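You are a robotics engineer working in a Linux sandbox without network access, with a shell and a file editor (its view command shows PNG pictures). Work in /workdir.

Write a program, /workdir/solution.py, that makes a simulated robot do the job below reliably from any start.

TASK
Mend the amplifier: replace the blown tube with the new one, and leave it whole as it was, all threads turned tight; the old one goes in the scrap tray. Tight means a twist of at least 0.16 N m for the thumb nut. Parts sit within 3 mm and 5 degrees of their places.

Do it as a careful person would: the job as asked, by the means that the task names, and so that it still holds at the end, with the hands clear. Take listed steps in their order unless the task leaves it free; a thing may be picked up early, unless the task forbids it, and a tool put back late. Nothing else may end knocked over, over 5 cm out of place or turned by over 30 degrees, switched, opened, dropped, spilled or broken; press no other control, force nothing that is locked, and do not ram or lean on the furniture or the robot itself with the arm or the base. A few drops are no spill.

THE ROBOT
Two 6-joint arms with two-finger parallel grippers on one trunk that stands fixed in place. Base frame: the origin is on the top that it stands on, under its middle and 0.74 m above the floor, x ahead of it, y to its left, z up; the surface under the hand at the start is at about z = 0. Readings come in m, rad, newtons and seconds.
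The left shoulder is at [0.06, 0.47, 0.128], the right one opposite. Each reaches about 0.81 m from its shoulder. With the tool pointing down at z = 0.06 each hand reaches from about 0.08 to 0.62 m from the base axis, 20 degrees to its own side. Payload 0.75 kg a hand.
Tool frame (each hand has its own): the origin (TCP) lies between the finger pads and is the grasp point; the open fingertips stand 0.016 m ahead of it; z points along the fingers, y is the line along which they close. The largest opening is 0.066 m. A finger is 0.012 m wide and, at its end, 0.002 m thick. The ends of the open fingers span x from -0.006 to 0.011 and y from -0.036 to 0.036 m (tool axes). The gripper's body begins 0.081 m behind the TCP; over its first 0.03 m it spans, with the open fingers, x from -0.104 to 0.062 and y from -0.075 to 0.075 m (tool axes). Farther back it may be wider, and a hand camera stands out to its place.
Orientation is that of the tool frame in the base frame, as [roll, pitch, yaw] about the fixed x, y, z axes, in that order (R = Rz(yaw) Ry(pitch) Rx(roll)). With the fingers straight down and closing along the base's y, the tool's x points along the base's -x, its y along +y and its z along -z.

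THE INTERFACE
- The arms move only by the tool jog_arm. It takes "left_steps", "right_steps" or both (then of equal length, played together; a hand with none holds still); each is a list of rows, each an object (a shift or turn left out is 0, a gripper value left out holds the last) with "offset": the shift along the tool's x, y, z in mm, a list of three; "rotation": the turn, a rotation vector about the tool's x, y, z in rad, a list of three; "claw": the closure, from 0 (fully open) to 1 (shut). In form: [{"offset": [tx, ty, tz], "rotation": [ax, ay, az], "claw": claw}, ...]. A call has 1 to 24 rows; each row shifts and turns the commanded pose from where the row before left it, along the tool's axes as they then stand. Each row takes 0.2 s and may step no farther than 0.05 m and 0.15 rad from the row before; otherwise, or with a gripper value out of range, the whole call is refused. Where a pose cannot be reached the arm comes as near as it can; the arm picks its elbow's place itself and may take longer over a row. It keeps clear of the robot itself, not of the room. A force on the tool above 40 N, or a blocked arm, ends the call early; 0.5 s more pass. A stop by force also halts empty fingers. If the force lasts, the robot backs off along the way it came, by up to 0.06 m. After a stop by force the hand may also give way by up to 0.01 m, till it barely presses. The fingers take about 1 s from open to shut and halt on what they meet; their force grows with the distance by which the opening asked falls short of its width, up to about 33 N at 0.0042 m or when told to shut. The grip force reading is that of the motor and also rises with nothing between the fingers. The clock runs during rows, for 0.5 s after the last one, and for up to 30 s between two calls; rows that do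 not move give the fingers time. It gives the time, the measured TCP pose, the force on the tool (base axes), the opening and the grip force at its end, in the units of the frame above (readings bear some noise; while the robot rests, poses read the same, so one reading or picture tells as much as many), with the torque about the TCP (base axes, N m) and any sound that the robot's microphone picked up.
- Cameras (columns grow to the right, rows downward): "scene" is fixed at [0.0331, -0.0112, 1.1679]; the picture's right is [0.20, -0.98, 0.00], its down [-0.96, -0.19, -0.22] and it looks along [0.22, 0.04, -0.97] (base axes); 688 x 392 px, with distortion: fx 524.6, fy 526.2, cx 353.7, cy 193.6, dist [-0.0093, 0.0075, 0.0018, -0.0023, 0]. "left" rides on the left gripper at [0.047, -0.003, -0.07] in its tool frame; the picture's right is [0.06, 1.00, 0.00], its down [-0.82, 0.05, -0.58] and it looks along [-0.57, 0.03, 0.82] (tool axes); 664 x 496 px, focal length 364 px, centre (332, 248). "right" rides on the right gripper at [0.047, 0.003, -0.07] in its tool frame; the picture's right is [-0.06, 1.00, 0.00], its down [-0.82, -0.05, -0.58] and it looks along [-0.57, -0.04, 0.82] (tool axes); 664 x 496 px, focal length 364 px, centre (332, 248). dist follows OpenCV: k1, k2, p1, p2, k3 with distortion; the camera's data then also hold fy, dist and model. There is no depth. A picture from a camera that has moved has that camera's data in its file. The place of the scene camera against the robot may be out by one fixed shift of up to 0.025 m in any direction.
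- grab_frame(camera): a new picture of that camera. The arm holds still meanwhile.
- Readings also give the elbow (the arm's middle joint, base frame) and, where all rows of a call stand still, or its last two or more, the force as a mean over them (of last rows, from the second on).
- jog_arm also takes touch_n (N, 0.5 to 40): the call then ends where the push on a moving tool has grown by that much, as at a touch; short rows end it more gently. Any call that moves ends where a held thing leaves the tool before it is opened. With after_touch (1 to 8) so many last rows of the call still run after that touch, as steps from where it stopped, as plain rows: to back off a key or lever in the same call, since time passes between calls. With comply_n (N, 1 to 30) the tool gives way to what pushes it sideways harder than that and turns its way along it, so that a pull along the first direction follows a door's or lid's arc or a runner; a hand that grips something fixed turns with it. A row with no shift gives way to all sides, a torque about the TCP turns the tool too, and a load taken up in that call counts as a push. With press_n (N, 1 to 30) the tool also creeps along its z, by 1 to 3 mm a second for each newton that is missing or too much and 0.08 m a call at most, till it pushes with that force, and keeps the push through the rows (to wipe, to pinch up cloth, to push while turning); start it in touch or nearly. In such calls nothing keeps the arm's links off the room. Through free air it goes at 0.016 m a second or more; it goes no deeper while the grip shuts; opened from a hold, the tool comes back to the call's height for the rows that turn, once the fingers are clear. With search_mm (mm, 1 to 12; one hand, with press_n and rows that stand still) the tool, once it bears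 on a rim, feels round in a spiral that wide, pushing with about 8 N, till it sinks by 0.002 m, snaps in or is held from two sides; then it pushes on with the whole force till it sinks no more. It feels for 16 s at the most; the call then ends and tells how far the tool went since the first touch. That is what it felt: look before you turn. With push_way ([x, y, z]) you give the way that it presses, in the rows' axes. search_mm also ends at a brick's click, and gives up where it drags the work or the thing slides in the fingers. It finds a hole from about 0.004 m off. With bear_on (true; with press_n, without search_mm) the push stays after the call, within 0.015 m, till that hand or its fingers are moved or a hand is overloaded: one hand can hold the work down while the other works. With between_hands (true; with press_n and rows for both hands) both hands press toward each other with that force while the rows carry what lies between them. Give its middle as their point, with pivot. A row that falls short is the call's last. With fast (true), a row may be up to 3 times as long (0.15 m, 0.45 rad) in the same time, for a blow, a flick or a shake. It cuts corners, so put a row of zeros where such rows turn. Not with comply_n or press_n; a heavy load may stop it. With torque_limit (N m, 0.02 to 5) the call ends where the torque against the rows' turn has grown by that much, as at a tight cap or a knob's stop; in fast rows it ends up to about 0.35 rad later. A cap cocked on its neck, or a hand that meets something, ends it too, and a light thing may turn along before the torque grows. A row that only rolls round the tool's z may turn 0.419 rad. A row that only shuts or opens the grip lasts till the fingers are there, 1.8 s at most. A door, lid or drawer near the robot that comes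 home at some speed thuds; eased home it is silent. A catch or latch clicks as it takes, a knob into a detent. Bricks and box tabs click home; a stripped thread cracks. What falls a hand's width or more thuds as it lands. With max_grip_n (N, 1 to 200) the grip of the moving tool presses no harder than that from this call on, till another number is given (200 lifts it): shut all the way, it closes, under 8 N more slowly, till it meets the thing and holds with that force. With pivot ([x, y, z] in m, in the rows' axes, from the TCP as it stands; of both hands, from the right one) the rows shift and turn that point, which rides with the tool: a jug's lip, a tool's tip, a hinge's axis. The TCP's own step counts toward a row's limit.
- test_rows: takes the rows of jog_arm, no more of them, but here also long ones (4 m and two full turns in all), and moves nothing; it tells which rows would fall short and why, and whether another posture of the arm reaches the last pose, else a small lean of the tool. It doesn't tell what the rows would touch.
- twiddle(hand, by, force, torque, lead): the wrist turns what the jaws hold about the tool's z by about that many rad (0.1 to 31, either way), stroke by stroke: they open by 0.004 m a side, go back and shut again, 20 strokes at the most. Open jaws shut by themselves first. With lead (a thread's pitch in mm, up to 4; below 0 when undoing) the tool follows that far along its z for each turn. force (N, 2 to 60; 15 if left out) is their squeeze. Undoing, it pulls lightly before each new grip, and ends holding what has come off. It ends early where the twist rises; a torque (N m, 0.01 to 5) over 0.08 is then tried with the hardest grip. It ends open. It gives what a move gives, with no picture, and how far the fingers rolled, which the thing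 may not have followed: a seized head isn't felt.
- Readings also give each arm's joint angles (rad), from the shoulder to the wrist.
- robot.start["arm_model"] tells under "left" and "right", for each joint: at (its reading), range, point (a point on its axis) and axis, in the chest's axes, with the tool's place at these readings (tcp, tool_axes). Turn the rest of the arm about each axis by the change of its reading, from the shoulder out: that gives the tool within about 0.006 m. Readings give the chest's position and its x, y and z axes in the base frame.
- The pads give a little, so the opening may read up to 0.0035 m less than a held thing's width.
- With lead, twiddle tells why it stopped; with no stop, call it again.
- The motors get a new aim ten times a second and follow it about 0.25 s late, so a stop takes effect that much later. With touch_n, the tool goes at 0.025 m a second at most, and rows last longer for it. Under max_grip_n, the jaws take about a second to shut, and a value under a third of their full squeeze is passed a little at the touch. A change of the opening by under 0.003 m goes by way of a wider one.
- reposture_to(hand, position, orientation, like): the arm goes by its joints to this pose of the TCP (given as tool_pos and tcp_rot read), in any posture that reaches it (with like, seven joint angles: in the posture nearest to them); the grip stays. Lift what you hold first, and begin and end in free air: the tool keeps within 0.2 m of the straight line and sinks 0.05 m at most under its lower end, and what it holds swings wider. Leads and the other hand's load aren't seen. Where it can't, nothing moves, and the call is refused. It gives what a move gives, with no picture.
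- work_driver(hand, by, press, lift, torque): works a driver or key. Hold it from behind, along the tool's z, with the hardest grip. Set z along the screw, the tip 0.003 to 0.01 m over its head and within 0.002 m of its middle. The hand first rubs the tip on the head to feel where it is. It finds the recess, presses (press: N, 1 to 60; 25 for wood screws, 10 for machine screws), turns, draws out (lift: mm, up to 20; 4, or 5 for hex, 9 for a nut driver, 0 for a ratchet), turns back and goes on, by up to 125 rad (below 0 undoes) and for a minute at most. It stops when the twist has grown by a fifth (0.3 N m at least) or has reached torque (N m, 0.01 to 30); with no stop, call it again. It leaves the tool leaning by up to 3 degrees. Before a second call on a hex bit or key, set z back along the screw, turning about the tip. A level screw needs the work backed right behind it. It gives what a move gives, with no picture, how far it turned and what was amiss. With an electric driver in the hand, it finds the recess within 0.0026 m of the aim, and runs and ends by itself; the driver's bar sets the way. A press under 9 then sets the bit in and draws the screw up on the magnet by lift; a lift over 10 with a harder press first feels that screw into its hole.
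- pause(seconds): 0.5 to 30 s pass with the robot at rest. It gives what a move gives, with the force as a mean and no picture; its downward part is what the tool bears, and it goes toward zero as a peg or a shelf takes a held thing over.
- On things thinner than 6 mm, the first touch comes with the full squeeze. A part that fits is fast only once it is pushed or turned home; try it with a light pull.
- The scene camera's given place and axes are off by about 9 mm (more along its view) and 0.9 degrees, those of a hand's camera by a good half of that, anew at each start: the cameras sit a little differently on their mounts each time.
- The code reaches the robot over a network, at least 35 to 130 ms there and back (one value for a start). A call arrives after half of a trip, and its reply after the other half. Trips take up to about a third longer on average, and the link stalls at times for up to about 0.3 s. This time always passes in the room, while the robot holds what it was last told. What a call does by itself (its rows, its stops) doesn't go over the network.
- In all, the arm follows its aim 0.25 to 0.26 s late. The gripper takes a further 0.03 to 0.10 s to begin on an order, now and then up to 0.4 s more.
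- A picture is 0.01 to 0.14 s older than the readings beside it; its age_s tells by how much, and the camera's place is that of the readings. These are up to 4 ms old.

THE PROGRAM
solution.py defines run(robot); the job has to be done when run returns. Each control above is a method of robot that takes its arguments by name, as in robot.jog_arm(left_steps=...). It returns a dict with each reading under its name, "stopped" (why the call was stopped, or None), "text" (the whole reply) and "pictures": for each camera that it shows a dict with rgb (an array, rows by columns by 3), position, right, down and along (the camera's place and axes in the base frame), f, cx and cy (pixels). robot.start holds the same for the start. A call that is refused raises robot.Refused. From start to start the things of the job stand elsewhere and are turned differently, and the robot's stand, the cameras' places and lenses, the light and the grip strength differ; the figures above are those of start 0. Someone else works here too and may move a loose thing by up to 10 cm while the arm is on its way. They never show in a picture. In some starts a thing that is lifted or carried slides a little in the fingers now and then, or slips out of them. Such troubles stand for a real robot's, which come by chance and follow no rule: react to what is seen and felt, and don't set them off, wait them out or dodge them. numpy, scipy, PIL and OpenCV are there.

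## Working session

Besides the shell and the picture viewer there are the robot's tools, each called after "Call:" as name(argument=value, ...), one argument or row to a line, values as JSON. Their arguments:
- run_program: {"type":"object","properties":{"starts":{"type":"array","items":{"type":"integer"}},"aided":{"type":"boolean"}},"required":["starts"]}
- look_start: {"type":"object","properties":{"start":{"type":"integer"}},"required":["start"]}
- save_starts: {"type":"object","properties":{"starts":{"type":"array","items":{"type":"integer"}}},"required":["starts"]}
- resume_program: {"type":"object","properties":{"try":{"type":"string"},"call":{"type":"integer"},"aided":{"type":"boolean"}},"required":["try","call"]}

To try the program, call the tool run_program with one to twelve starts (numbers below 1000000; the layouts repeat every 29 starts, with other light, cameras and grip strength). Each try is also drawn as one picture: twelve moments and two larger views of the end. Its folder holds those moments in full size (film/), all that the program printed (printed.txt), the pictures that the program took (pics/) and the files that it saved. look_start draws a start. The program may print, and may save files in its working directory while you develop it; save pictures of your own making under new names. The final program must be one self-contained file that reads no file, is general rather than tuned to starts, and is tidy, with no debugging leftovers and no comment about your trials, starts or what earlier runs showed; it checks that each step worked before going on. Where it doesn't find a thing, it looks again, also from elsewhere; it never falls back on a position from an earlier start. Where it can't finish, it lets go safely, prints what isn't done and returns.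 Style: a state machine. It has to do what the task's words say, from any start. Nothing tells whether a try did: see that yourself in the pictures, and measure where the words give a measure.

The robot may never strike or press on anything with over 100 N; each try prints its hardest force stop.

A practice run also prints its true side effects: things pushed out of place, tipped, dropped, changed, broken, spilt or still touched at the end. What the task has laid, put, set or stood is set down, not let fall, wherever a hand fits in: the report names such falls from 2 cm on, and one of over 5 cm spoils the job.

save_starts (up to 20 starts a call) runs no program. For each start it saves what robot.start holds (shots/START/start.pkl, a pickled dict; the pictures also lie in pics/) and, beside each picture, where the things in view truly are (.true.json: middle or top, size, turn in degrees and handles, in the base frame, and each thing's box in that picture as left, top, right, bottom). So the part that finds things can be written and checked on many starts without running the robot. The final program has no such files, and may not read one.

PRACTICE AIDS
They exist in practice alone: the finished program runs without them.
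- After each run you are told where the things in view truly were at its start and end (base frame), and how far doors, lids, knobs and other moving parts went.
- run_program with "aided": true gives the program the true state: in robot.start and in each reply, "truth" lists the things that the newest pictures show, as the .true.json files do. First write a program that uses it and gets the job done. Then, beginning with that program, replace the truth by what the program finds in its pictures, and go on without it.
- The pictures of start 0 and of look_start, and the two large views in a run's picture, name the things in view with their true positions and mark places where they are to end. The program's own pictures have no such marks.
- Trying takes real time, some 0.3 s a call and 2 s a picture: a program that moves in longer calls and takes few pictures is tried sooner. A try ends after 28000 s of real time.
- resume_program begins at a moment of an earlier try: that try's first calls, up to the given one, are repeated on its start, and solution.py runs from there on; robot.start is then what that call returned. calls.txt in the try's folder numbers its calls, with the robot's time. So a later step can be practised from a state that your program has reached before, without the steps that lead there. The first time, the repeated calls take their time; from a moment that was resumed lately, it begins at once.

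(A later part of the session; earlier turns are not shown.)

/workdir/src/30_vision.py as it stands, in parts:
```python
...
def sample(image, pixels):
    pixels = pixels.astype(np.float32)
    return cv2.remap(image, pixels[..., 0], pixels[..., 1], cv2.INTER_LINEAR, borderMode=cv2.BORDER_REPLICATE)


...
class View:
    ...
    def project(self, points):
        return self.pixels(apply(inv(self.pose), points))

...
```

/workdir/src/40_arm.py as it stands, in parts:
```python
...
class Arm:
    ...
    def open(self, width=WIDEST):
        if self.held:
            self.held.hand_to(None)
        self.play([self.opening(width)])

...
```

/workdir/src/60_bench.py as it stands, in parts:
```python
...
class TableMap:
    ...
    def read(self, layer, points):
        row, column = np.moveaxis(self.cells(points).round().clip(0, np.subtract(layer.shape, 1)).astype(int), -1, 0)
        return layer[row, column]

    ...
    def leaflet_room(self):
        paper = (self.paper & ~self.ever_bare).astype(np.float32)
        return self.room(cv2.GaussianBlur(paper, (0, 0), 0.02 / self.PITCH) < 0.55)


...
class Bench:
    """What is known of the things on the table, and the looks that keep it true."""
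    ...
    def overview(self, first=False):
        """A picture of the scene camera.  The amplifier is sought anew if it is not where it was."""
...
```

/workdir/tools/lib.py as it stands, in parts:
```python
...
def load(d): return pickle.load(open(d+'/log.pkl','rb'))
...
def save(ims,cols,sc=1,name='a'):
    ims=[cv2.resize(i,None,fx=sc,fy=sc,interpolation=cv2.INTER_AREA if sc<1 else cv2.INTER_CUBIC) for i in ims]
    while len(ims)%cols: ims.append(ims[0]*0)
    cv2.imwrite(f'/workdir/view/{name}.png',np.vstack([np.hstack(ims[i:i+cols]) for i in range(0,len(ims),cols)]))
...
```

```bash
cd /workdir; cat src/70_moves*; sed -n 1,240p src/80_job.py
```

```text
# ---------------------------------------------------------------- ways

class Pilot:
    """Takes the hands about the bench without touching anything."""

    SNUG, AMPLE = 8 * MM, 22 * MM

    def __init__(self, bench):
        self.bench = bench

    def allows(self, arm, pose, room):
        """Whether the hand can come down to this pose."""
        return (min(arm.leeway(pose), arm.leeway(raised(pose, 0.015))) > 0.01 and room(pose) > self.SNUG
                and room(arm.leaned(raised(pose, 0.06))) > self.SNUG)

    def ways(self, arm, goal):
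        """Lists of poses that lead to the goal: straight, then ever higher, then by the arm's base."""
        yield [goal]
        lowest = max(arm.pose[2, 3], goal[2, 3])
        for reach, height in itertools.product((1.0, 0.33), np.arange(lowest, max(lowest + 0.01, 0.4), 0.025)):
            ends = []
            for pose in (arm.pose, goal):
                out = (pose[:3, 3] - arm.shoulder) * [1, 1, 0]
                ends.append([raised(pose, height - pose[2, 3])])
                ends[-1].append(shifted(ends[-1][0], unit(out) * min(reach - norm(out), 0)))
            yield [arm.leaned(pose) for pose in ends[0] + ends[1][::-1]] + [goal]

    def travel(self, arm, goal):
        room = self.bench.clearance(arm, arm.held, load=arm.held)
        ends = [(pose[:3, 3], min(room(pose), self.AMPLE) - 3 * MM) for pose in (arm.pose, goal)]

        def clear(pose):
            need = min(self.AMPLE, *(margin + 0.15 * norm(pose[:2, 3] - at[:2]) for at, margin in ends))
            return arm.leeway(pose) > -0.04 and room(pose) >= need

        for way in self.ways(arm, goal):
            joints = [arm.inverse(pose) for pose in (arm.pose, *way)]
            legs = [(a, b, pose) for a, b, pose in zip(joints, joints[1:], way) if norm(a - b) > 1e-3]
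            if all(clear(pose) for a, b, _ in legs for pose in arm.between(a, b, 0.02)):
                for *_, pose in legs:
                    arm.move(pose, 0.025 if arm.held else 0.04)
                return
        raise Trouble(f'the {arm.side} hand has no free way')

    def stow(self, arm):
        """Bring an empty hand back in front of its own base."""
        rest = hand_pose((0.22, arm.shoulder[1], 0.28), 0)
        if not arm.held and norm(arm.miss(rest)) > 0.04:
            self.travel(arm, rest)

    def go(self, arm, pose):
        self.stow(self.bench.other(arm))
        self.travel(arm, arm.leaned(pose))

    def vantage(self, point, arms, target=None, distance=0.2, dislike=lambda heading: 0):
        """An arm, and a pose from which its camera has a point in plain sight."""
        aim = frame(None, (distance * math.sin(18 * DEG) - 0.047, 0, 0.069 - distance * math.cos(18 * DEG)))
        options = []
        for arm, heading, tilt in itertools.product(arms, circle(18), (-15, 0, 15, 30, 45)):
            pose = hand_pose(point, heading, tilt * DEG) @ aim
            if arm.leeway(pose) > 0.03:
                effort = abs(arm.inverse(pose) - arm.joints) @ [0.5, 0.5, 0.3, 0.1, 0.1, 0.1]
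                options.append((effort + abs(tilt - 15) / 30 + dislike(heading), arm, pose))
        rooms = {arm: self.bench.clearance(arm, arm.held, load=arm.held, alone=not self.bench.other(arm).held) for arm in arms}
        solids = self.bench.solids(target) + [s for arm in self.bench.arms if arm not in arms for s in arm.solids()]
        for _, arm, pose in sorted(options, key=lambda option: option[0]):
            eye = (pose @ arm.mount())[:3, 3]
            if not any(s.blocks(eye, point[None], 0.9)[0] for s in solids) and rooms[arm](pose) > self.AMPLE:
                return arm, pose
        return None, None

    def look_at(self, point, **wishes):
        """A picture of a point by an empty hand, or None if neither can get it."""
        arm, pose = self.vantage(point, [arm for arm in self.bench.arms if not arm.held], **wishes)
        if arm is None:
            return None
        self.go(arm, pose)
        if arm.width < 0.055:
            arm.open()
        return self.bench.look(arm)


# ---------------------------------------------------------------- the job

class Job:
    """The state machine.  Each state is a method that returns the next one."""

    MOST_VISITS, MOST_TROUBLES = 14, 25
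    TIGHT_TORQUE = 0.27

    def __init__(self, robot):
        self.robot, self.bench = robot, Bench(robot)
        self.pilot = Pilot(self.bench)
        self.state, self.thing, self.surveyed = self.survey, None, False
        self.visits = collections.Counter()
        self.troubles = []

    def step(self):
        self.visits[self.state.__name__, self.thing] += 1
        try:
            if self.state != self.choose and self.tries >= self.MOST_VISITS:
                self.troubles.append(f'the step {self.state.__name__} keeps failing')
                self.state = self.give_up
            self.state = self.state()
        except (Trouble, self.robot.Refused) as trouble:
            self.troubles.append(str(trouble))
            self.state = self.recover if len(self.troubles) < self.MOST_TROUBLES else self.give_up

    @property
    def tries(self):
        """How often this state has run for this thing before."""
        return self.visits[self.state.__name__, self.thing] - 1

    # ---- what to do next

    def pending(self):
        """What is left to do, in order, as (thing, what it needs)."""
        bench = self.bench
        work = []
        if not bench.new.seated:
            work += [(nut, 'taking off') for nut in bench.nuts if nut.seated or nut.holder or not nut.sure]
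            if bench.cage.holder or not bench.cage.sure or bench.floor(bench.cage.centre):
                work.append((bench.cage, 'taking off'))
        if bench.tray.local is None or not bench.tray.holds(bench.old):
            work.append((bench.old, 'scrapping'))
        for thing in (bench.new, bench.cage, *bench.nuts[::-1]):
            if thing.holder or not thing.done:
                work.append((thing, 'fitting'))
        return work

    def choose(self):
        bench = self.bench
        if not self.surveyed:
            return self.survey
        work = self.pending()
        if not work:
            return self.finish
        self.thing, need = next((job for job in work if job[0].holder), work[0])
        thing = self.thing
        if thing.holder:
            if need == 'scrapping':
                return self.scrap
            if need == 'fitting' and self.can_fit(thing.holder, inv(thing.local)):
                return {Nut: self.start_nut, Tube: self.plug_in, Cage: self.fit_cage}[type(thing)]
            return self.set_aside
        self.thing = next((other for other in bench.things if other.local is None), thing)
        if not self.thing.sure:
            return self.find
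        if thing in bench.nuts and thing.seated and thing.turns > 0:
            if need == 'taking off':
                return self.undo_nut if thing.turns > 0.55 else self.lift_nut
            return self.wind_nut if thing.turns < THREAD_TURNS else self.tighten_nut
        return self.pick

    def can_fit(self, arm, grasp):
        """Whether this arm, with this grasp, can put the thing in its place."""
        thing = self.thing
        seat = thing.seat_for(grasp)
        if arm is not thing.arm or seat is None:
            return False
        return arm.leeway(raised(self.bench.amplifier @ seat @ grasp, thing.ENTRY)) > -0.03

    # ---- looking

    def survey(self):
        """Find the amplifier, calibrate both arms on it and note the tray and the new tube."""
        bench, views = self.bench, []
        if not bench.overview(first=True).exact:
            for arm in bench.arms:
                arm.move(arm.leaned(hand_pose((0.22, arm.shoulder[1], 0.33), 0)))
            raise Trouble('the amplifier is not in sight')
        for arm, side in ((bench.right, -1), (bench.left, 1)):
            arm.see_fingers(arm.view_of(self.robot.grab_frame(camera=arm.side)['pictures'][arm.side]))
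            for heading in (0, 1.6, 3.0):
                place = apply(bench.amplifier, (0.04, 0.03 + 0.07 * side, 0.27))
                self.pilot.go(arm, hand_pose(place, -side * heading, -0.25))
                views.append(bench.look(arm))
            if sum(view.exact for view in views[-3:]) < 2:
                raise Trouble(f'the {arm.side} camera does not find the amplifier')
        self.pilot.stow(bench.left)
        views = [view for view in (*views, bench.overview()) if view.exact]
        for thing in (bench.tray, bench.new):
            bench.locate(thing, views)
        self.surveyed = True
        return self.choose

    def sweep(self, thing):
        """Pictures that may show a thing: the scene camera's, then the hands' from place to place."""
        bench = self.bench
        for arm in bench.arms:
            self.pilot.stow(arm)
        scene = bench.overview()
        yield [scene]
        last = bench.amplifier[:3, 3] if thing.local is None else thing.centre
        for point in sorted(table_grid((0, 0.5), (-0.4, 0.45), 0.16).reshape(-1, 3), key=lambda p: norm(p - last)):
            view = self.pilot.look_at(point + UP * (bench.floor(point) + 0.02), target=thing, distance=0.33)
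            if view:
                yield [scene, view]

    def inspect(self, thing):
        """Look at a thing from near by and from several sides, till its pose is sure."""
        views, headings = [], []

        def dislike(heading):
            return sum(3 * ramp(abs(wrap(heading - used)), 2.0, 0) for used in headings)

        for _ in range(4):
            view = self.pilot.look_at(thing.centre, target=thing, distance=thing.SIGHT, dislike=dislike)
            if not view or not self.bench.locate(thing, views[-1:] + [view]):
                return False
            views.append(view)
            headings.append(bearing(view.pose[:3, 2]))
            if len(views) > 1 and (thing is not self.bench.new or thing.marked or not thing.upright):
                break
        return True

    def find(self):
        thing = self.thing
        thing.sure = (thing.local is not None and self.inspect(thing)
                      or any(self.bench.locate(thing, views) and self.inspect(thing) for views in self.sweep(thing)))
        if not thing.sure:
            raise Trouble(f'the {thing.name} is nowhere to be seen')
        return self.choose

    # ---- carrying

    def plan_grasp(self, pose, arms):
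        """The best arm and grasp for the thing at this pose; one that serves to fit it comes first."""
        thing, options = self.thing, []
        for arm, (cost, grasp) in itertools.product(arms, thing.grasps(pose)):
            turning = norm(turn_of(inv(arm.pose) @ pose @ grasp))
            options.append((cost + 0.3 * turning + 10 * (not self.can_fit(arm, grasp)) + (arm is not thing.arm), arm, grasp))
        rooms = {arm: self.bench.clearance(arm, thing, thing.OPENING, alone=True) for arm in arms}
        return next(((arm, grasp) for _, arm, grasp in sorted(options, key=lambda option: option[0])
                     if self.pilot.allows(arm, pose @ grasp, rooms[arm])), (None, None))

    def pick(self):
        bench, thing = self.bench, self.thing
        arm, grasp = self.plan_grasp(thing.pose, bench.arms)
        if arm is None:
            thing.sure = False
            raise Trouble(f'no hand can get at the {thing.name}')
        planned = thing.pose @ grasp
        top = apply(thing.pose, thing.points)[:, 2].max()
        self.pilot.go(arm, raised(planned, top + 0.04 - planned[2, 3]))
        arm.open(thing.OPENING)
        thing.sure = bench.locate(thing, [bench.look(arm)])
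        change = pose_step(inv(planned) @ thing.pose @ grasp)
        if not thing.sure or norm(change[3:]) > 8 * MM or norm(change[:3]) > 12 * DEG:
            thing.sure &= norm(change[3:]) < 15 * MM
            return self.choose
        pose = thing.pose @ grasp
        arm.settle(arm.leaned(raised(pose, top + 0.02 - pose[2, 3])), 2 * MM, tries=2)
        arm.settle(pose, 1 * MM, tries=3)
        if norm(arm.miss(pose)) > 5 * MM:
            raise Trouble(f'the hand does not get down to the {thing.name}')
        arm.grip()
        if abs(arm.width - thing.WIDTH) > 4 * MM:
            thing.sure = False
            raise Trouble(f'the fingers did not get the {thing.name}')
        thing.pose = shifted(thing.pose, -arm.pose[:3, 1] * (arm.pose[:3, 1] @ arm.miss(pose)))
        lift = 0.11 if thing is bench.cage and bench.floor(thing.centre) else 0.028
        thing.hand_to(arm)
        arm.lag.doubt(0.008)
        arm.move(arm.leaned(raised(pose, 0.018)), 4 * MM, free=False)
        arm.move(arm.leaned(raised(pose, lift)), 0.012)
        self.gauge()
        return self.choose

    def gauge(self, watcher=None):
        """Measure how the thing sits in the hand, if need be with the other hand's camera too."""
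        views = [self.bench.look(arm) for arm in (self.thing.holder, watcher) if arm]
        if not self.bench.gauge(self.thing, views):
            raise Trouble(f'the {self.thing.name} cannot be made out in the hand')
        return views[0]

    def hand_for(self, goal):
        """The hand's pose that holds the thing at a pose in the amplifier's frame."""
        return self.bench.amplifier @ goal @ inv(self.thing.local)

    def steady(self, goal, within, watcher=None):
        """Hold the thing at a pose in the amplifier's frame, correcting by sight."""
        thing, arm = self.thing, self.thing.holder
        for _ in range(4):
            arm.settle(self.hand_for(goal), 0.8 * within, thing.local[:3, 3])
            view = self.gauge(watcher)
            leaning = norm(turn_between(thing.pose[:3, 2], (self.bench.amplifier @ goal)[:3, 2]))
            if thing.offset(goal)[0] < within and leaning < 2 * DEG:
                break
        return view

    def let_go(self, height):
        """Open, withdraw and see where the thing has come to rest."""
        thing, arm = self.thing, self.thing.holder
        arm.open(thing.OPENING)
        arm.rise(height, 0.012)
        thing.sure = self.bench.locate(thing, [self.bench.look(arm)], anywhere=False)

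    def plan_spot(self):
        """A free place, in the amplifier's frame, from which the thing's own arm can fit it later."""
        bench, thing, arm = self.bench, self.thing, self.thing.holder
        room = bench.clearance(arm, thing, thing.OPENING, alone=True)
        later = bench.clearance(thing.arm, thing, thing.OPENING, alone=True)
        grasps = [grasp for cost, grasp in thing.grasps(np.eye(4)) if cost < 0.1]
        for spot in bench.spots(thing):
            poses = [spun(spot, yaw) for yaw in circle(1 if thing is bench.cage else 24)]
            for pose in sorted(poses, key=lambda pose: norm(arm.inverse(pose @ inv(thing.local)) - arm.joints)):
                if (self.pilot.allows(arm, pose @ inv(thing.local), room)
                        and any(self.pilot.allows(thing.arm, pose @ grasp, later) for grasp in grasps)):
                    return inv(bench.amplifier) @ pose
        raise Trouble(f'there is no free place for the {thing.name}')

    def set_aside(self):
        """Stand the held thing on a free spot."""
        arm = self.thing.holder
        self.bench.overview()
        spot = self.plan_spot()
        self.pilot.go(arm, self.hand_for(raised(spot, 0.025)))
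        self.steady(raised(spot, 7 * MM), 2.5 * MM)
        arm.lower(self.hand_for(raised(spot, 7 * MM)), 0.022)
        self.let_go(0.05)
        if self.thing is self.bench.new:
```

```bash
cd /workdir; sed -n 240,470p src/80_job.py; cat tools/mock.py
```

```text
        if self.thing is self.bench.new:
            self.thing.sure &= self.thing.marked
        return self.choose

    # ---- tubes

    def plan_scrapping(self):
        """A pose, in the amplifier's frame, in which the held tube lies nearly flat in the tray."""
        bench, tube, arm = self.bench, self.thing, self.thing.holder
        room = bench.clearance(arm, tube, tube.OPENING, tube, alone=True)
        options = []
        for heading, slope, ahead in itertools.product(circle(24), range(0, 46, 3), (0, 10, 20, -10)):
            pose = flat_pose(0, 0, heading) @ frame(turn([0, (slope - 90) * DEG, 0]))
            pose = spun(pose, -heading_of(inv(tube.local)))
            pose[:3, 3] = level(heading) * ahead * MM - apply(pose, tube.middle)
            pose = bench.tray.pose @ raised(pose, TRAY_FLOOR - apply(pose, tube.points)[:, 2].min())
            options.append((slope / 10 + abs(math.sin(heading)) + abs(ahead) / 30, pose))
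        for _, pose in sorted(options, key=lambda option: option[0]):
            if self.pilot.allows(arm, pose @ inv(tube.local), room):
                return inv(bench.amplifier) @ pose
        raise Trouble('the hand cannot get into the scrap tray')

    def scrap(self):
        """Lay the blown tube in the tray, while the other hand's camera watches."""
        bench, tube, arm = self.bench, self.thing, self.thing.holder
        scene = bench.overview()
        for thing in (bench.tray, bench.new):
            bench.locate(thing, [scene], anywhere=thing is bench.tray)
        place, planned = self.plan_scrapping(), bench.tray.centre
        self.pilot.go(arm, self.hand_for(raised(place, 0.06)))
        view = self.pilot.look_at(planned, target=bench.tray, distance=Tray.SIGHT) or bench.overview()
        if not bench.locate(bench.tray, [view]):
            raise Trouble('the scrap tray is not in sight')
        if norm(bench.tray.centre - planned) > 0.015:
            return self.choose
        self.gauge()
        pose = self.hand_for(raised(self.plan_scrapping(), 7 * MM))
        arm.settle(pose, 3 * MM, tries=2)
        arm.lower(pose, 0.022)
        arm.open(tube.WIDTH + 8 * MM)
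        arm.rise(0.09)
        self.pilot.stow(arm)
        tube.sure = bench.locate(tube, [bench.look(bench.other(arm))])
        return self.choose

    def plug_in(self):
        """Press the new tube into its socket, red stripe to red mark."""
        tube, arm = self.thing, self.thing.holder
        self.pilot.go(arm, self.hand_for(raised(tube.seat, 0.045)))
        self.gauge()
        self.steady(raised(tube.seat, tube.ENTRY), 1 * MM)
        arm.play([{}] * 8, may_stop=True, press_n=12, search_mm=3 + min(self.tries, 2), push_way=(-arm.pose[2, :3]).tolist())
        self.gauge()
        if tube.seated:
            self.let_go(0.045)
        else:
            arm.rise(0.03, 5 * MM)
        return self.choose

    # ---- cage

    def fit_cage(self):
        """Lower the cage over the tubes till the studs come through its flange."""
        bench, cage, arm = self.bench, self.thing, self.thing.holder
        watcher = bench.other(arm)
        if not cage.near_seat(0.012, 0.12):
            self.pilot.go(arm, self.hand_for(raised(cage.seat, 0.11)))
        self.pilot.look_at(apply(bench.amplifier, (-0.02, 0.1, DECK + 0.02)), target=cage,
                           dislike=lambda heading: 2 * abs(wrap(heading - bench.calibration.x[2] + 0.8)))
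        if cage.offset(cage.seat)[1] > 0.06:
            self.steady(raised(cage.seat, 0.1), 3 * MM, watcher)
        over = raised(shifted(cage.seat, self.grope()), cage.ENTRY)
        self.steady(over, 1 * MM, watcher)
        arm.lower(self.hand_for(over), cage.ENTRY + 0.01)
        self.gauge(watcher)
        if cage.seated:
            self.let_go(0.05)
        else:
            arm.move(self.hand_for(over), 4 * MM, free=False)
        return self.choose

    def grope(self):
        """A small shift that differs from try to try."""
        return level(2.4 * self.tries) * 0.7 * MM * math.sqrt(max(self.tries - 1, 0))

    # ---- thumb nuts

    def straddle(self):
        """Put the open fingers round the nut on its stud, leaning away from the cage."""
        bench, nut, arm = self.bench, self.thing, self.thing.arm
        grasp = next((g for g in (nut.grasp(0, tilt) for tilt in range(15, 30)) if self.can_fit(arm, g)), None)
        if grasp is None:
            raise Trouble(f'the {nut.name} is out of reach')

        def pose():
            return frame((bench.amplifier @ nut.seat)[:3, :3], nut.pose[:3, 3]) @ grasp

        if norm(arm.miss(pose())) > 0.015:
            self.pilot.go(arm, raised(pose(), 0.03))
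            arm.open(nut.OPENING)
        nut.sure = bench.locate(nut, [bench.look(arm)], anywhere=False)
        if not nut.seated:
            raise Trouble(f'the {nut.name} is not on its stud')
        arm.settle(pose(), 1 * MM, tries=3)
        return arm

    def undo_nut(self):
        """Turn the nut back by up to six half turns, but not off the end of its thread."""
        nut, arm = self.thing, self.straddle()
        back = math.pi / 2
        if nut.tight:
            nut.tight = False
            arm.stroke(math.pi / 4, -3 * math.pi / 4, HARD)
            nut.turns, back = nut.turns - 3 / 8, math.pi
        for _ in range(min(6, int(2 * nut.turns - 0.1))):
            arm.stroke(back, -math.pi, LIGHT)
            nut.turns, back = nut.turns - 0.5, math.pi
        arm.play([arm.opening(nut.OPENING)] + arm.roll_rows(math.pi / 2))
        return self.choose

    def lift_nut(self):
        """A last quarter turn and a light pull: the nut comes along, or needs more."""
        nut, arm = self.thing, self.straddle()
        arm.stroke(math.pi / 2, -math.pi / 2, FIRM)
        arm.grip()
        start = arm.pose
        nut.hand_to(arm)
        for height in (4 * MM, 8 * MM, 12 * MM):
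            arm.move(raised(start, height), 4 * MM, free=False)
            if arm.miss(raised(start, height))[2] > 4.5 * MM and arm.force[2] < -6:
                arm.move(start, 4 * MM, free=False)
                arm.open(nut.OPENING)
                return self.choose
        arm.rise(0.015)
        self.gauge()
        nut.turns = 0
        return self.choose

    def start_nut(self):
        """Set the held nut on its stud and give it the first quarter turn."""
        nut, arm = self.thing, self.thing.holder
        seat = nut.seat_for(inv(nut.local))
        if not nut.near_seat(0.012, 0.04):
            self.pilot.go(arm, self.hand_for(raised(seat, 0.03)))
            self.gauge()
        over = raised(shifted(seat, self.grope()), nut.ENTRY)
        self.steady(over, 0.9 * MM)
        arm.lower(self.hand_for(over), 0.02)
        self.gauge()
        if nut.near_seat(2.5 * MM, 7.8 * MM):
            nut.hand_to(None)
            nut.turns = 0.25
            arm.play([dict(claw=1.0)] + arm.roll_rows(math.pi / 2), max_grip_n=LIGHT)
            arm.open(nut.OPENING)
            arm.play(arm.roll_rows(-math.pi / 2))
        else:
            arm.move(self.hand_for(over), 4 * MM, free=False)
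        return self.choose

    def wind_nut(self):
        """Turn the nut down by up to five half turns, or till it meets the flange."""
        nut, arm = self.thing, self.straddle()
        back = -math.pi / 2
        for _ in range(5):
            arm.stroke(back, math.pi, LIGHT)
            nut.turns, back = min(nut.turns + 0.5, THREAD_TURNS - 0.1), -math.pi
            if arm.torque[2] > 0.13:
                nut.turns = THREAD_TURNS
                break
        arm.play([arm.opening(nut.OPENING)] + arm.roll_rows(-math.pi / 2))
        return self.choose

    def tighten_nut(self):
        """Turn on in small steps with a hard grip till the twist is well over what is asked."""
        nut, arm = self.thing, self.straddle()
        arm.stroke(-0.3, 0.03, HARD)
        torques = [0.0]
        while len(torques) < 22 and np.mean(torques[-2:]) < self.TIGHT_TORQUE:
            arm.play(arm.roll_rows(0.03) + [{}] * 3)
            torques.append(arm.torque[2])
        arm.open(nut.OPENING)
        arm.rise(0.03, 0.01)
        nut.sure = self.bench.locate(nut, [self.bench.look(arm)], anywhere=False)
        nut.tight = np.sort(torques)[-2:].mean() > 0.85 * self.TIGHT_TORQUE and nut.near_seat(3 * MM, 2.5 * MM)
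        if not nut.tight:
            nut.turns = THREAD_TURNS - 0.1
        return self.choose

    # ---- endings

    def withdraw(self, arm):
        """Lift a hand out of whatever it is in, letting go of all but a thing that it carries."""
        if not arm.held:
            arm.open(max(arm.width, min(arm.width + 0.012, 0.04)))
        if arm.pose[2, 3] < 0.22:
            arm.rise(0.04, 0.008)

    def recover(self):
        for arm in self.bench.arms:
            self.withdraw(arm)
        if self.surveyed:
            self.bench.calibration.set_amplifier(self.bench.amplifier, 2 * MM)
            self.bench.overview()
        return self.choose

    def finish(self):
        for arm in self.bench.arms:
            self.pilot.stow(arm)
        print('The amplifier is mended and the blown tube is in the scrap tray.')

    def give_up(self):
        """Put down what is held, clear the hands and tell what is not done."""
        for arm in self.bench.arms:
            try:
                if arm.held:
                    arm.lower(arm.pose, arm.pose[2, 3])
                    arm.open(arm.held.OPENING)
                self.withdraw(arm)
                self.pilot.stow(arm)
            except (Trouble, self.robot.Refused) as trouble:
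                print(f'The {arm.side} hand could not be cleared: {trouble}.')
        print(f'Stopped because {self.troubles[-1]}.')
        for thing, need in self.pending():
            print(f'Not done: {need} the {thing.name}.')


def run(robot):
    job = Job(robot)
    while job.state:
        job.step()
exec(open('/workdir/tools/lib.py').read())
import time,types,traceback
def ps(T): l,h=split(T,-UP); return '%s t%.0f h%.0f'%((T[:3,3]/MM).round().astype(int).tolist(),norm(l)/DEG,h/DEG)
class R(Fake):
    class Refused(Exception): pass
    n=0
    def grab_frame(s,camera): return s.start
def play(s,rows,may_stop=False,**o):
    job.robot.n+=1
    for r in rows:
        assert norm(r.get('offset',0))<50.01 and norm(r.get('rotation',0))<(.15 if 'offset' in r else .419),r
        if 'claw' in r: s.width=job.thing.WIDTH if r['claw']==1 else (1-r['claw'])*.066
    assert len(rows)<=24 or not o
    if 'search_mm' in o: s.aim=s.inverse(raised(s.pose,-.016))
    s.joints=s.aim.copy(); s.torque=np.array([0,0,.3*(getattr(job.thing,'turns',0)>5.5)]); s.force=np.zeros(3)
    lee=min((s.joints-s.LOWEST).min(),(s.HIGHEST-s.joints).min())
    if lee<-.05: out.append('LIMIT%.2f in %s'%(lee,job.state.__name__))
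Arm.play=play; Lag.lead=lambda s,w:np.zeros(6); Arm.see_fingers=lambda s,v:True; Arm.view_of=lambda s,p:None
def lower(s,pose,depth): s.move(raised(pose,-{'start_nut':.010,'fit_cage':.016}.get(job.state.__name__,.007))); out.append('>'+s.side[0]+ps(s.pose)) if job.state.__name__ in('set_aside','scrap') and (V or 'nut' not in job.thing.name or s.pose[2,3]<.05) else 0
Arm.lower=lower
_g=Arm.grip
def grip(s): _g(s); out.append('<'+s.side[0]+ps(s.pose)) if V or job.thing.name=='new tube' else 0
Arm.grip=grip
Bench.look=lambda b,arm:types.SimpleNamespace(exact=True,pose=arm.pose@arm.mount())
_ov=Bench.overview
def ov(b,first=False):
    if first:
        _ov(b,True); b.new.pose=NEW; b.tray.pose=TR; v=_ov(b); b.new.local=b.tray.local=None
        err=np.subtract(T['tube cage']['centre'][:2],b.calibration.x[:2]); b.calibration.x[:3]=*T['tube cage']['centre'][:2],0
        for n in('bare','ever_bare','paper'): setattr(b.table,n,np.roll(getattr(b.table,n),np.round(err/b.table.PITCH).astype(int),(0,1)))
        g=b.table.grid; a=g-b.amplifier[:3,3]
        b.table.bare|=(a[...,0]<.14)&(a[...,1]<.17)&(a[...,1]>-.46)&(g[...,0]>-.03)&(norm(g-[.06,-.47,0],axis=-1)>.12)
    return types.SimpleNamespace(exact=True)
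Bench.overview=ov
def locate(b,th,views,anywhere=True):
    if th.local is None: th.pose=NEW if th is b.new else TR
    if th in b.nuts and th.near_seat(.004,.01): th.local=raised(th.seat,(6-th.turns)*MM)
    return True
Bench.locate=locate; Bench.gauge=lambda *a:True
V='-v' in sys.argv; rng=np.random.default_rng(int(os.environ.get('SEED',0)))
for s in [int(a) for a in sys.argv[1:] if a[0]!='-'] or range(29):
    d=pickle.load(open(f'shots/{s}/start.pkl','rb')); T={t['name']:t for t in json.load(open(f'shots/{s}/pics/000_scene.true.json'))['things']}
    n=T['new tube']; rot=turn(UP*(n['yaw']+90)*DEG)
    if '-r' in sys.argv: rot=turn(UP*rng.uniform(0,7))
    if n['tilt']>5: rot=turn(level({4:90,8:0,18:20,27:15}[s]*DEG+math.pi/2+('-r' in sys.argv and s!=8)*rng.uniform(0,7))*n['tilt']*DEG)@rot
    NEW=frame(rot,n['centre']-rot[:,2]*.043); TR=flat_pose(*T['scrap tray inside']['top'][:2],0)
    job=Job(R(d)); out=[]; t=time.time(); slow=(0,'')
    while job.state:
        t1=time.time(); nm=job.state.__name__; k=len(job.troubles); job.step(); slow=max(slow,(round(time.time()-t1),nm))
        if job.troubles[k:]: out.append('!!'+nm+':'+job.troubles[-1]); break
    print(s,*out,'calls',job.robot.n,'%.0fs'%(time.time()-t),slow)
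def why(arm,pose,without=None,width=None,load=None):
    b=job.bench; S=b.solids(without); f,body=hand_points(round((width or arm.width)/MM)); o=[]
    for n,P in (('fing',apply(pose,f)),('body',apply(pose,body)),('load',apply(pose@load.local,load.points) if load else None),('fore',np.linspace(*arm.links(arm.inverse(pose))[1:],6))):
        if P is not None:
            d,k=min((x.distance(P).min(),k) for k,x in enumerate(S)); o.append('%s z%.0f leaf%.0f %.0f@%s'%(n,P[:,2].min()/MM,np.maximum(b.table.read(b.table.leaflet_room(),P),P[:,2]-.27).min()/MM,d/MM,(S[k].middle/MM).round()))
    print(ps(pose),'q',np.round(arm.inverse(pose),2).tolist(),*o,sep=' | ')
if 'X' in os.environ: exec(os.environ['X'])
```

```bash
cd /workdir; cat exp/dev.py; cat tools/build tools/ed.py tools/show tools/last; cat tools/lib.py
```

```text
# ======== dev wrapper
import pickle, time, traceback, sys
LOG=[]; TXT=open('dev.txt','w'); NCALL=[0]
def f1(a,n=1): return '['+' '.join(f'{x:.{n}f}' for x in np.ravel(a))+']'
def say(*a): print(*a,file=TXT,flush=True)
def pstr(T):
    lean=turn_between(-UP,T[:3,2]); return f1(T[:3,3]/MM)+f1(lean[:2]/DEG)+' hd %.1f'%(bearing(-turn(-lean)@T[:3,0])/DEG)
def ostr(T):
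    lean=turn_between(UP,T[:3,2]); return f1(T[:3,3]/MM)+f1(lean[:2]/DEG)+' yaw %.1f'%(bearing(turn(-lean)@T[:3,0])/DEG)
class Rec:
    def __init__(s,r): s._r=r; s.start=r.start; s.Refused=r.Refused; s.truth=r.start.get('truth'); LOG.append(('start',{},r.start))
    def __getattr__(s,n):
        def f(**kw):
            o=getattr(s._r,n)(**kw); NCALL[0]+=1
            LOG.append((n,kw,o))
            if o.get('truth'): s.truth=o['truth']
            s.lastkw=(n,{k:(v if 'steps' not in k else len(v)) for k,v in kw.items()})
            return o
        return f
_note=Arm.note
def note(s,o):
    _note(s,o)
    if not hasattr(s,'aim'): return
    std=('time_s','left_','right_','chest','left joints','right joints','truth','stops so far')
    extra=[l for l in o['text'].split('\n') if not l.startswith(std)]
    n,kw=s.robot.lastkw
    say(f"#{NCALL[0]} t{o['time_s']:.0f} {s.side[0]} {n[:3]}",*[f'{k}={v}' if 'steps' not in k else v for k,v in kw.items()],'|',pstr(s.pose),'F'+f1(s.force,0),'Tz%.2f w%.1f'%(s.torque[2],s.width/MM),*extra)
Arm.note=note
_fit=Fit.__init__; NFIT=[0]
def fit_init(s,views,solids,camera,cov,*a,**kw):
    t=time.time(); _fit(s,views,solids,camera,cov,*a,**kw); NFIT[0]+=1; s.no=NFIT[0]
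    who=[f.name for f in traceback.extract_stack()[-5:-1]]
    s.chi=norm(np.linalg.lstsq(s.root,s.x,rcond=1e-6)[0])
    if who[-1]=='update': say(f'#{NCALL[0]}   f{s.no} {who[-3]}/{who[-2]} {s.score:.2f} n{s.count} chi{s.chi:.1f}'); draw(s)
def draw(s):
    ims=[]
    for v in s.views[-2:]:
        im=np.ascontiguousarray((255*(v.image[...,::-1].clip(0,255)/255)**0.7).astype(np.uint8)); c=s.camera(v,s.x)
        P,N,C=v.outline(c,s.solids,s.others,s.keep)
        cv2.drawContours(im,cv2.findContours(v.hidden.astype(np.uint8),cv2.RETR_LIST,cv2.CHAIN_APPROX_SIMPLE)[0],-1,(120,60,0),1)
        if len(P):
            px=v.pixels(apply(inv(c),P)); off,ok=v.find_edges(px,unit((N@c[:3,:3])[:,:2]),C,3)
            for u,g in zip(px,ok&(abs(off)<1.5)): cv2.circle(im,tuple(np.round(u).astype(int)),1,(255,255,0) if g else (255,0,255),-1)
        ims.append(cv2.copyMakeBorder(im,0,496-im.shape[0],0,0,cv2.BORDER_CONSTANT)[:,:664])
    cv2.imwrite(f'fit{s.no:03d}.jpg',np.hstack(ims),[cv2.IMWRITE_JPEG_QUALITY,85])
Fit.__init__=fit_init
_ft=fit_thing; FITS=[]
def fit_thing(*a,**k):
    f=_ft(*a,**k); FITS.append(f); return f
def versus(b,th):
    t=b.robot.truth; t=t['things'] if isinstance(t,dict) else t or []
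    n={'cage':'tube cage'}.get(th.name,th.name.replace('left ','').replace('right ',''))
    for x in t:
        if x['name']=='tube amplifier': AMP0[:]=np.r_[np.subtract(x['centre'][:2],(.034,0)),0]
    c=apply(inv(b.amplifier),th.centre)
    m=[(norm(x['centre']-AMP0-c),'TRUE-est'+f1((x['centre']-AMP0-c)/MM)+' yaw %.0f tilt %.0f'%(x['yaw']+90,x['tilt'])) for x in t if x['name']==n]
    return min(m)[1] if m else ''
AMP0=np.zeros(3)
def watch(name):
    old=getattr(Bench,name)
    def f(b,th,views,*a,**k):
        FITS.clear(); t=time.time(); before=None if th.local is None else th.local.copy(); CASES.append((NCALL[0],name,th.name,[v.no for v in views],k,dumps(b)))
        r=old(b,th,views,*a,**k)
        fit=(min(FITS,key=lambda f:norm(f.pose[:3,3]-th.pose[:3,3])) if r else max(FITS,key=lambda f:f.score)) if FITS else None
        if fit: draw(fit)
        d=pose_step(inv(before)@th.local) if r and before is not None else np.zeros(6)
        say(f'#{NCALL[0]}   {name} {th.name}:','ok' if r else 'FAIL',fit and f'f{fit.no} {fit.score:.2f}/{fit.merit:.2f} n{fit.count} of{len(FITS)}',ostr(inv(b.amplifier)@th.pose)+' d%.1fmm %.1fdeg'%(norm(d[3:])/MM,norm(d[:3])/DEG)+(' unmarked' if not getattr(th,'marked',1) else '')+' '+versus(b,th) if r else '',f'({time.time()-t:.1f}s)')
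        return r
    setattr(Bench,name,f)
CASES=[]; watch('locate'); watch('gauge')
import io,base64,zlib
class _P(pickle.Pickler):
    def persistent_id(s,o):
        if isinstance(o,Rec): return 'robot'
        if isinstance(o,type) and globals().get(o.__name__) is o and o.__module__==__name__: return o.__name__
        if isinstance(o,View): return 'none'
        if isinstance(o,np.ndarray) and o.shape==GRID.shape: return 'GRID'
        if isinstance(o,list):
            for n in ('NUT','CAGE','OLD_TUBE','NEW_TUBE','TRAY'):
                if o is globals()[n]: return n
GRID=TableMap().grid
def dumps(obj):
    b=io.BytesIO(); _P(b).dump(obj); return zlib.compress(b.getvalue())
def unsnap(robot):
    u=pickle.Unpickler(io.BytesIO(zlib.decompress(base64.b64decode(SNAP)))); u.persistent_load=lambda n:robot if n=='robot' else globals().get(n)
    NCALL[0],NFIT[0],AMP0[:],obj=u.load(); return obj
VIEWS=[]; SNAPS=[]
def record(name):
    old=getattr(Bench,name)
    def f(b,*a,**k):
        CASES.append((NCALL[0]+1,name,a[0].side if a else 'scene',[len(VIEWS)],k,dumps(b)))
        v=old(b,*a,**k); v.no=len(VIEWS); side=a[0].side if a else 'scene'
        VIEWS.append(dict(call=NCALL[0],log=len(LOG)-1,side=side,pose=v.pose,amp=b.amplifier,exact=v.exact,hid=zlib.compress(v.hidden.tobytes()))); return v
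    setattr(Bench,name,f)
record('look'); record('overview')
def run(robot):
    robot=Rec(robot)
    try:
        job=unsnap(robot) if 'SNAP' in globals() else Job(robot)
        if 'PREP' in globals(): PREP(job)
        while job.state:
            name=job.state.__name__; n=len(job.troubles)
            if name!='choose':
                say(f'=== #{NCALL[0]} {name} {job.thing and job.thing.name}'); SNAPS.append((NCALL[0],name,dumps((NCALL[0],NFIT[0],AMP0,job))))
                if 'STOP' in globals() and STOP(job): break
            job.step()
            for t in job.troubles[n:]: say('!!! TROUBLE',t); print('!',NCALL[0],t[:70])
    except BaseException: say('!!! CRASH',traceback.format_exc()); print(traceback.format_exc()[-300:])
    finally:
        for n,kw,o in LOG:
            for p in (o.get('pictures') or {}).values():
                if p['rgb'].ndim==3: p['rgb']=cv2.imencode('.jpg',p['rgb'],[cv2.IMWRITE_JPEG_QUALITY,96,cv2.IMWRITE_JPEG_SAMPLING_FACTOR,cv2.IMWRITE_JPEG_SAMPLING_FACTOR_444])[1].ravel()
        pickle.dump(LOG,open('log.pkl','wb')); pickle.dump(dict(views=VIEWS,snaps=SNAPS,cases=CASES),open('dev.pkl','wb'))
#!/usr/bin/env python3
# build [final] | build [RUN CALL] [-x 'python code'] : dev build
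import sys,glob,pickle,base64,py_compile
a=sys.argv[1:]; s=''.join(open(f).read() for f in sorted(glob.glob('/workdir/src/*.py')))
if a!=['final']:
    if '-x' in a: i=a.index('-x'); s+='\n'+a[i+1]+'\n'; a=a[:i]
    if a:
        S=[x for x in pickle.load(open(glob.glob(f'/workdir/runs/{a[0]}')[0]+'/dev.pkl','rb'))['snaps'] if x[0]==int(a[1])][0]; print(S[:2]); s+=f"SNAP='{base64.b64encode(S[2]).decode()}'\n"
    s+=open('/workdir/exp/dev.py').read()
open('/workdir/solution.py','w').write(s); py_compile.compile('/workdir/solution.py',doraise=True)
def sub(p,*pairs):
    p='/workdir/src/'+[f for f in __import__('os').listdir('/workdir/src') if f.startswith(p)][0] if '/' not in p else p
    s=open(p).read()
    for a,b in zip(pairs[::2],pairs[1::2]):
        assert a in s,(p,a)
        s=s.replace(a,b)
    open(p,'w').write(s)
def cut(p,a,b,new):
    p='/workdir/src/'+[f for f in __import__('os').listdir('/workdir/src') if f.startswith(p)][0] if '/' not in p else p
    s=open(p).read(); i=s.index(a); j=s.index(b,i) if b else len(s); open(p,'w').write(s[:i]+new+s[j:])
#!/bin/bash
# show [RUN] : compact dev log
cat ${1:-$(/workdir/tools/last)}/dev.txt | cut -c1-400 | sed "s/'thumb nut', //g; s/max_grip_n/g/; s/push_way=[^]]*]//; s/ jog / /; s/look\/look //; s/ ([0-9.]*s)//; s/score //; s/; the commanded pose.*//; s/the [a-z]* tool went since the first touch/went/"
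#!/bin/bash
ls -d /workdir/runs/* | sort | tail -${1:-1}
import glob,pickle,sys
exec(''.join(open(f).read() for f in sorted(glob.glob('/workdir/src/*.py'))))
np.set_printoptions(precision=1,suppress=True,linewidth=200)
class Fake:
    def __init__(s,start): s.start=start
def load(d): return pickle.load(open(d+'/log.pkl','rb'))
import os,json
def views(d,calls=None):
    d=d if '/' in d else glob.glob(f'/workdir/runs/{d}*')[0]
    L=load(d); out=[]
    for m in pickle.load(open(d+'/views.pkl','rb')):
        if calls and m['call'] not in calls: continue
        o=L[m['log']][2]; v=View(o['pictures'][m['side']]); v.__dict__.update(m)
        v.hide(finger_solids(v.width,None,True),v.tool); t=o.get('truth') or []; v.truth=t['things'] if isinstance(t,dict) else t; out.append(v)
    return out
def overlay(v,camera,solids,gap=6,keep=None,im=None):
    if im is None: im=np.ascontiguousarray((255*(v.image[...,::-1].clip(0,255)/255)**0.7).astype(np.uint8))
    P,N,C=v.outline(camera,solids,keep,gap)
    if len(P):
        px=v.pixels(apply(inv(camera),P)); off,ok=v.find_edges(px,unit((N@camera[:3,:3])[:,:2]),C,3)
        for u,g in zip(px,ok&(abs(off)<1.5)): cv2.circle(im,tuple(np.round(u).astype(int)),1,(255,255,0) if g else (255,0,255),-1)
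    return im
def save(ims,cols,sc=1,name='a'):
    ims=[cv2.resize(i,None,fx=sc,fy=sc,interpolation=cv2.INTER_AREA if sc<1 else cv2.INTER_CUBIC) for i in ims]
    while len(ims)%cols: ims.append(ims[0]*0)
    cv2.imwrite(f'/workdir/view/{name}.png',np.vstack([np.hstack(ims[i:i+cols]) for i in range(0,len(ims),cols)]))
def bundle(V,cams,model,dims,sig=(0.3*DEG,1.5*MM),rounds=(6,4,3,3),gap=4):
    """cams: camera poses in model frame; dims: dict name->value (mm)"""
    names=list(dims); d=np.array([dims[n] for n in names],float); d0=d.copy(); X=np.zeros((len(V),6)); S=np.repeat(sig,3)
    def dist(v,c,s,px):
        h=ConvexHull(v.pixels(apply(inv(c),s.points))).equations; return (px@h[:,:2].T+h[:,2]).max(1)
    for reach in rounds:
        M=model(**dict(zip(names,d))); Md=[model(**dict(zip(names,d+0.05*e))) for e in np.eye(len(d))]; rows=[];res=[]
        for i,v in enumerate(V):
            c=cams[i]@step_pose(X[i])
            for k,s in enumerate(M):
                if not s.colour: continue
                P,N,C=v.outline(c,M,lambda p:abs(s.distance(p)+(s.radius/2))<1e-6+s.radius/2,gap)
                if not len(P): continue
                px=v.pixels(apply(inv(c),P)); w=unit((N@c[:3,:3])[:,:2]); off,ok=v.find_edges(px,w,C,reach)
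                J=np.zeros((len(P),len(d)+X.size)); b=dist(v,c,s,px)
                for j,m in enumerate(Md):
                    if not np.array_equal(m[k].points,s.points): J[:,j]=(b-dist(v,c,m[k],px))/0.05
                for j,e in enumerate(np.eye(6)): J[:,len(d)+6*i+j]=((v.pixels(apply(inv(c@step_pose(e*1e-5)),P))-px)*w).sum(1)/1e-5
                rows.append(J[ok]); res.append(off[ok])
        J=np.vstack(rows); r=np.concatenate(res); pr=np.r_[np.full(len(d),1/25),np.tile(1/S**2,len(V))]
        for _ in range(5):
            sc=max(1,reach/2.5); w=0.5/(1+(r/sc)**2)**2/sc**2; H=J.T@(J*w[:,None])+np.diag(pr)
            st=np.linalg.solve(H,J.T@(w*r)-pr*np.r_[d-d0,X.ravel()]); r=r-J@st; d+=st[:len(d)]; X+=st[len(d):].reshape(-1,6)
    sd=np.sqrt(np.diag(inv(H))); print(' '.join(f'{n}={x:.2f}({s:.2f})' for n,x,s in zip(names,d,sd)),'| n',len(r),'med %.2f'%np.median(abs(r)))
    return model(**dict(zip(names,d))),[c@step_pose(x) for c,x in zip(cams,X)]
def crop(v,c,M,mid,r,n=300):
    u=v.pixels(apply(inv(c),mid)); k=n/2/(r*v.focal/norm(apply(inv(c),mid)))
    im=cv2.warpAffine((255*(v.image[...,::-1].clip(0,255)/255)**0.7).astype(np.uint8),np.array([[k,0,n/2-u[0]*k],[0,k,n/2-u[1]*k]]),(n,n),flags=cv2.INTER_CUBIC)
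    P,N,C=v.outline(c,M,gap=3)
    if len(P):
        px=v.pixels(apply(inv(c),P)); off,ok=v.find_edges(px,unit((N@c[:3,:3])[:,:2]),C,3)
        for q,g in zip(px,ok&(abs(off)<1.5)): cv2.circle(im,tuple(np.round((q-u)*k+n/2).astype(int)),1,(255,255,0) if g else (255,0,255),-1)
    return im
```

```bash
cd /workdir; cat > tools/t20.py <<'EOF'
exec(open('/workdir/tools/lib.py').read())
class R(Fake):
    def grab_frame(s,camera): return s.start
ims=[]
for s in [int(a) for a in sys.argv[1:]]:
    d=pickle.load(open(f'shots/{s}/start.pkl','rb')); b=Bench(R(d)); b.overview(True); v=b.overview()
    t=b.table; top=sample(v.image,v.project(t.grid)).clip(0,255).astype(np.uint8)[...,::-1].copy()
    m=top.copy(); m[t.paper&~t.ever_bare]=(255,0,255); m[t.leaflet_room()<1e-4]=(0,0,255)
    ims+=[top[::-1,::-1],m[::-1,::-1]]
save(ims,2,1)
EOF
python3 tools/t20.py 1 16 5; nproc; free -g | head -2
```

```text
2
               total        used        free      shared  buff/cache   available
Mem:               3           0           3           0           0           3
```

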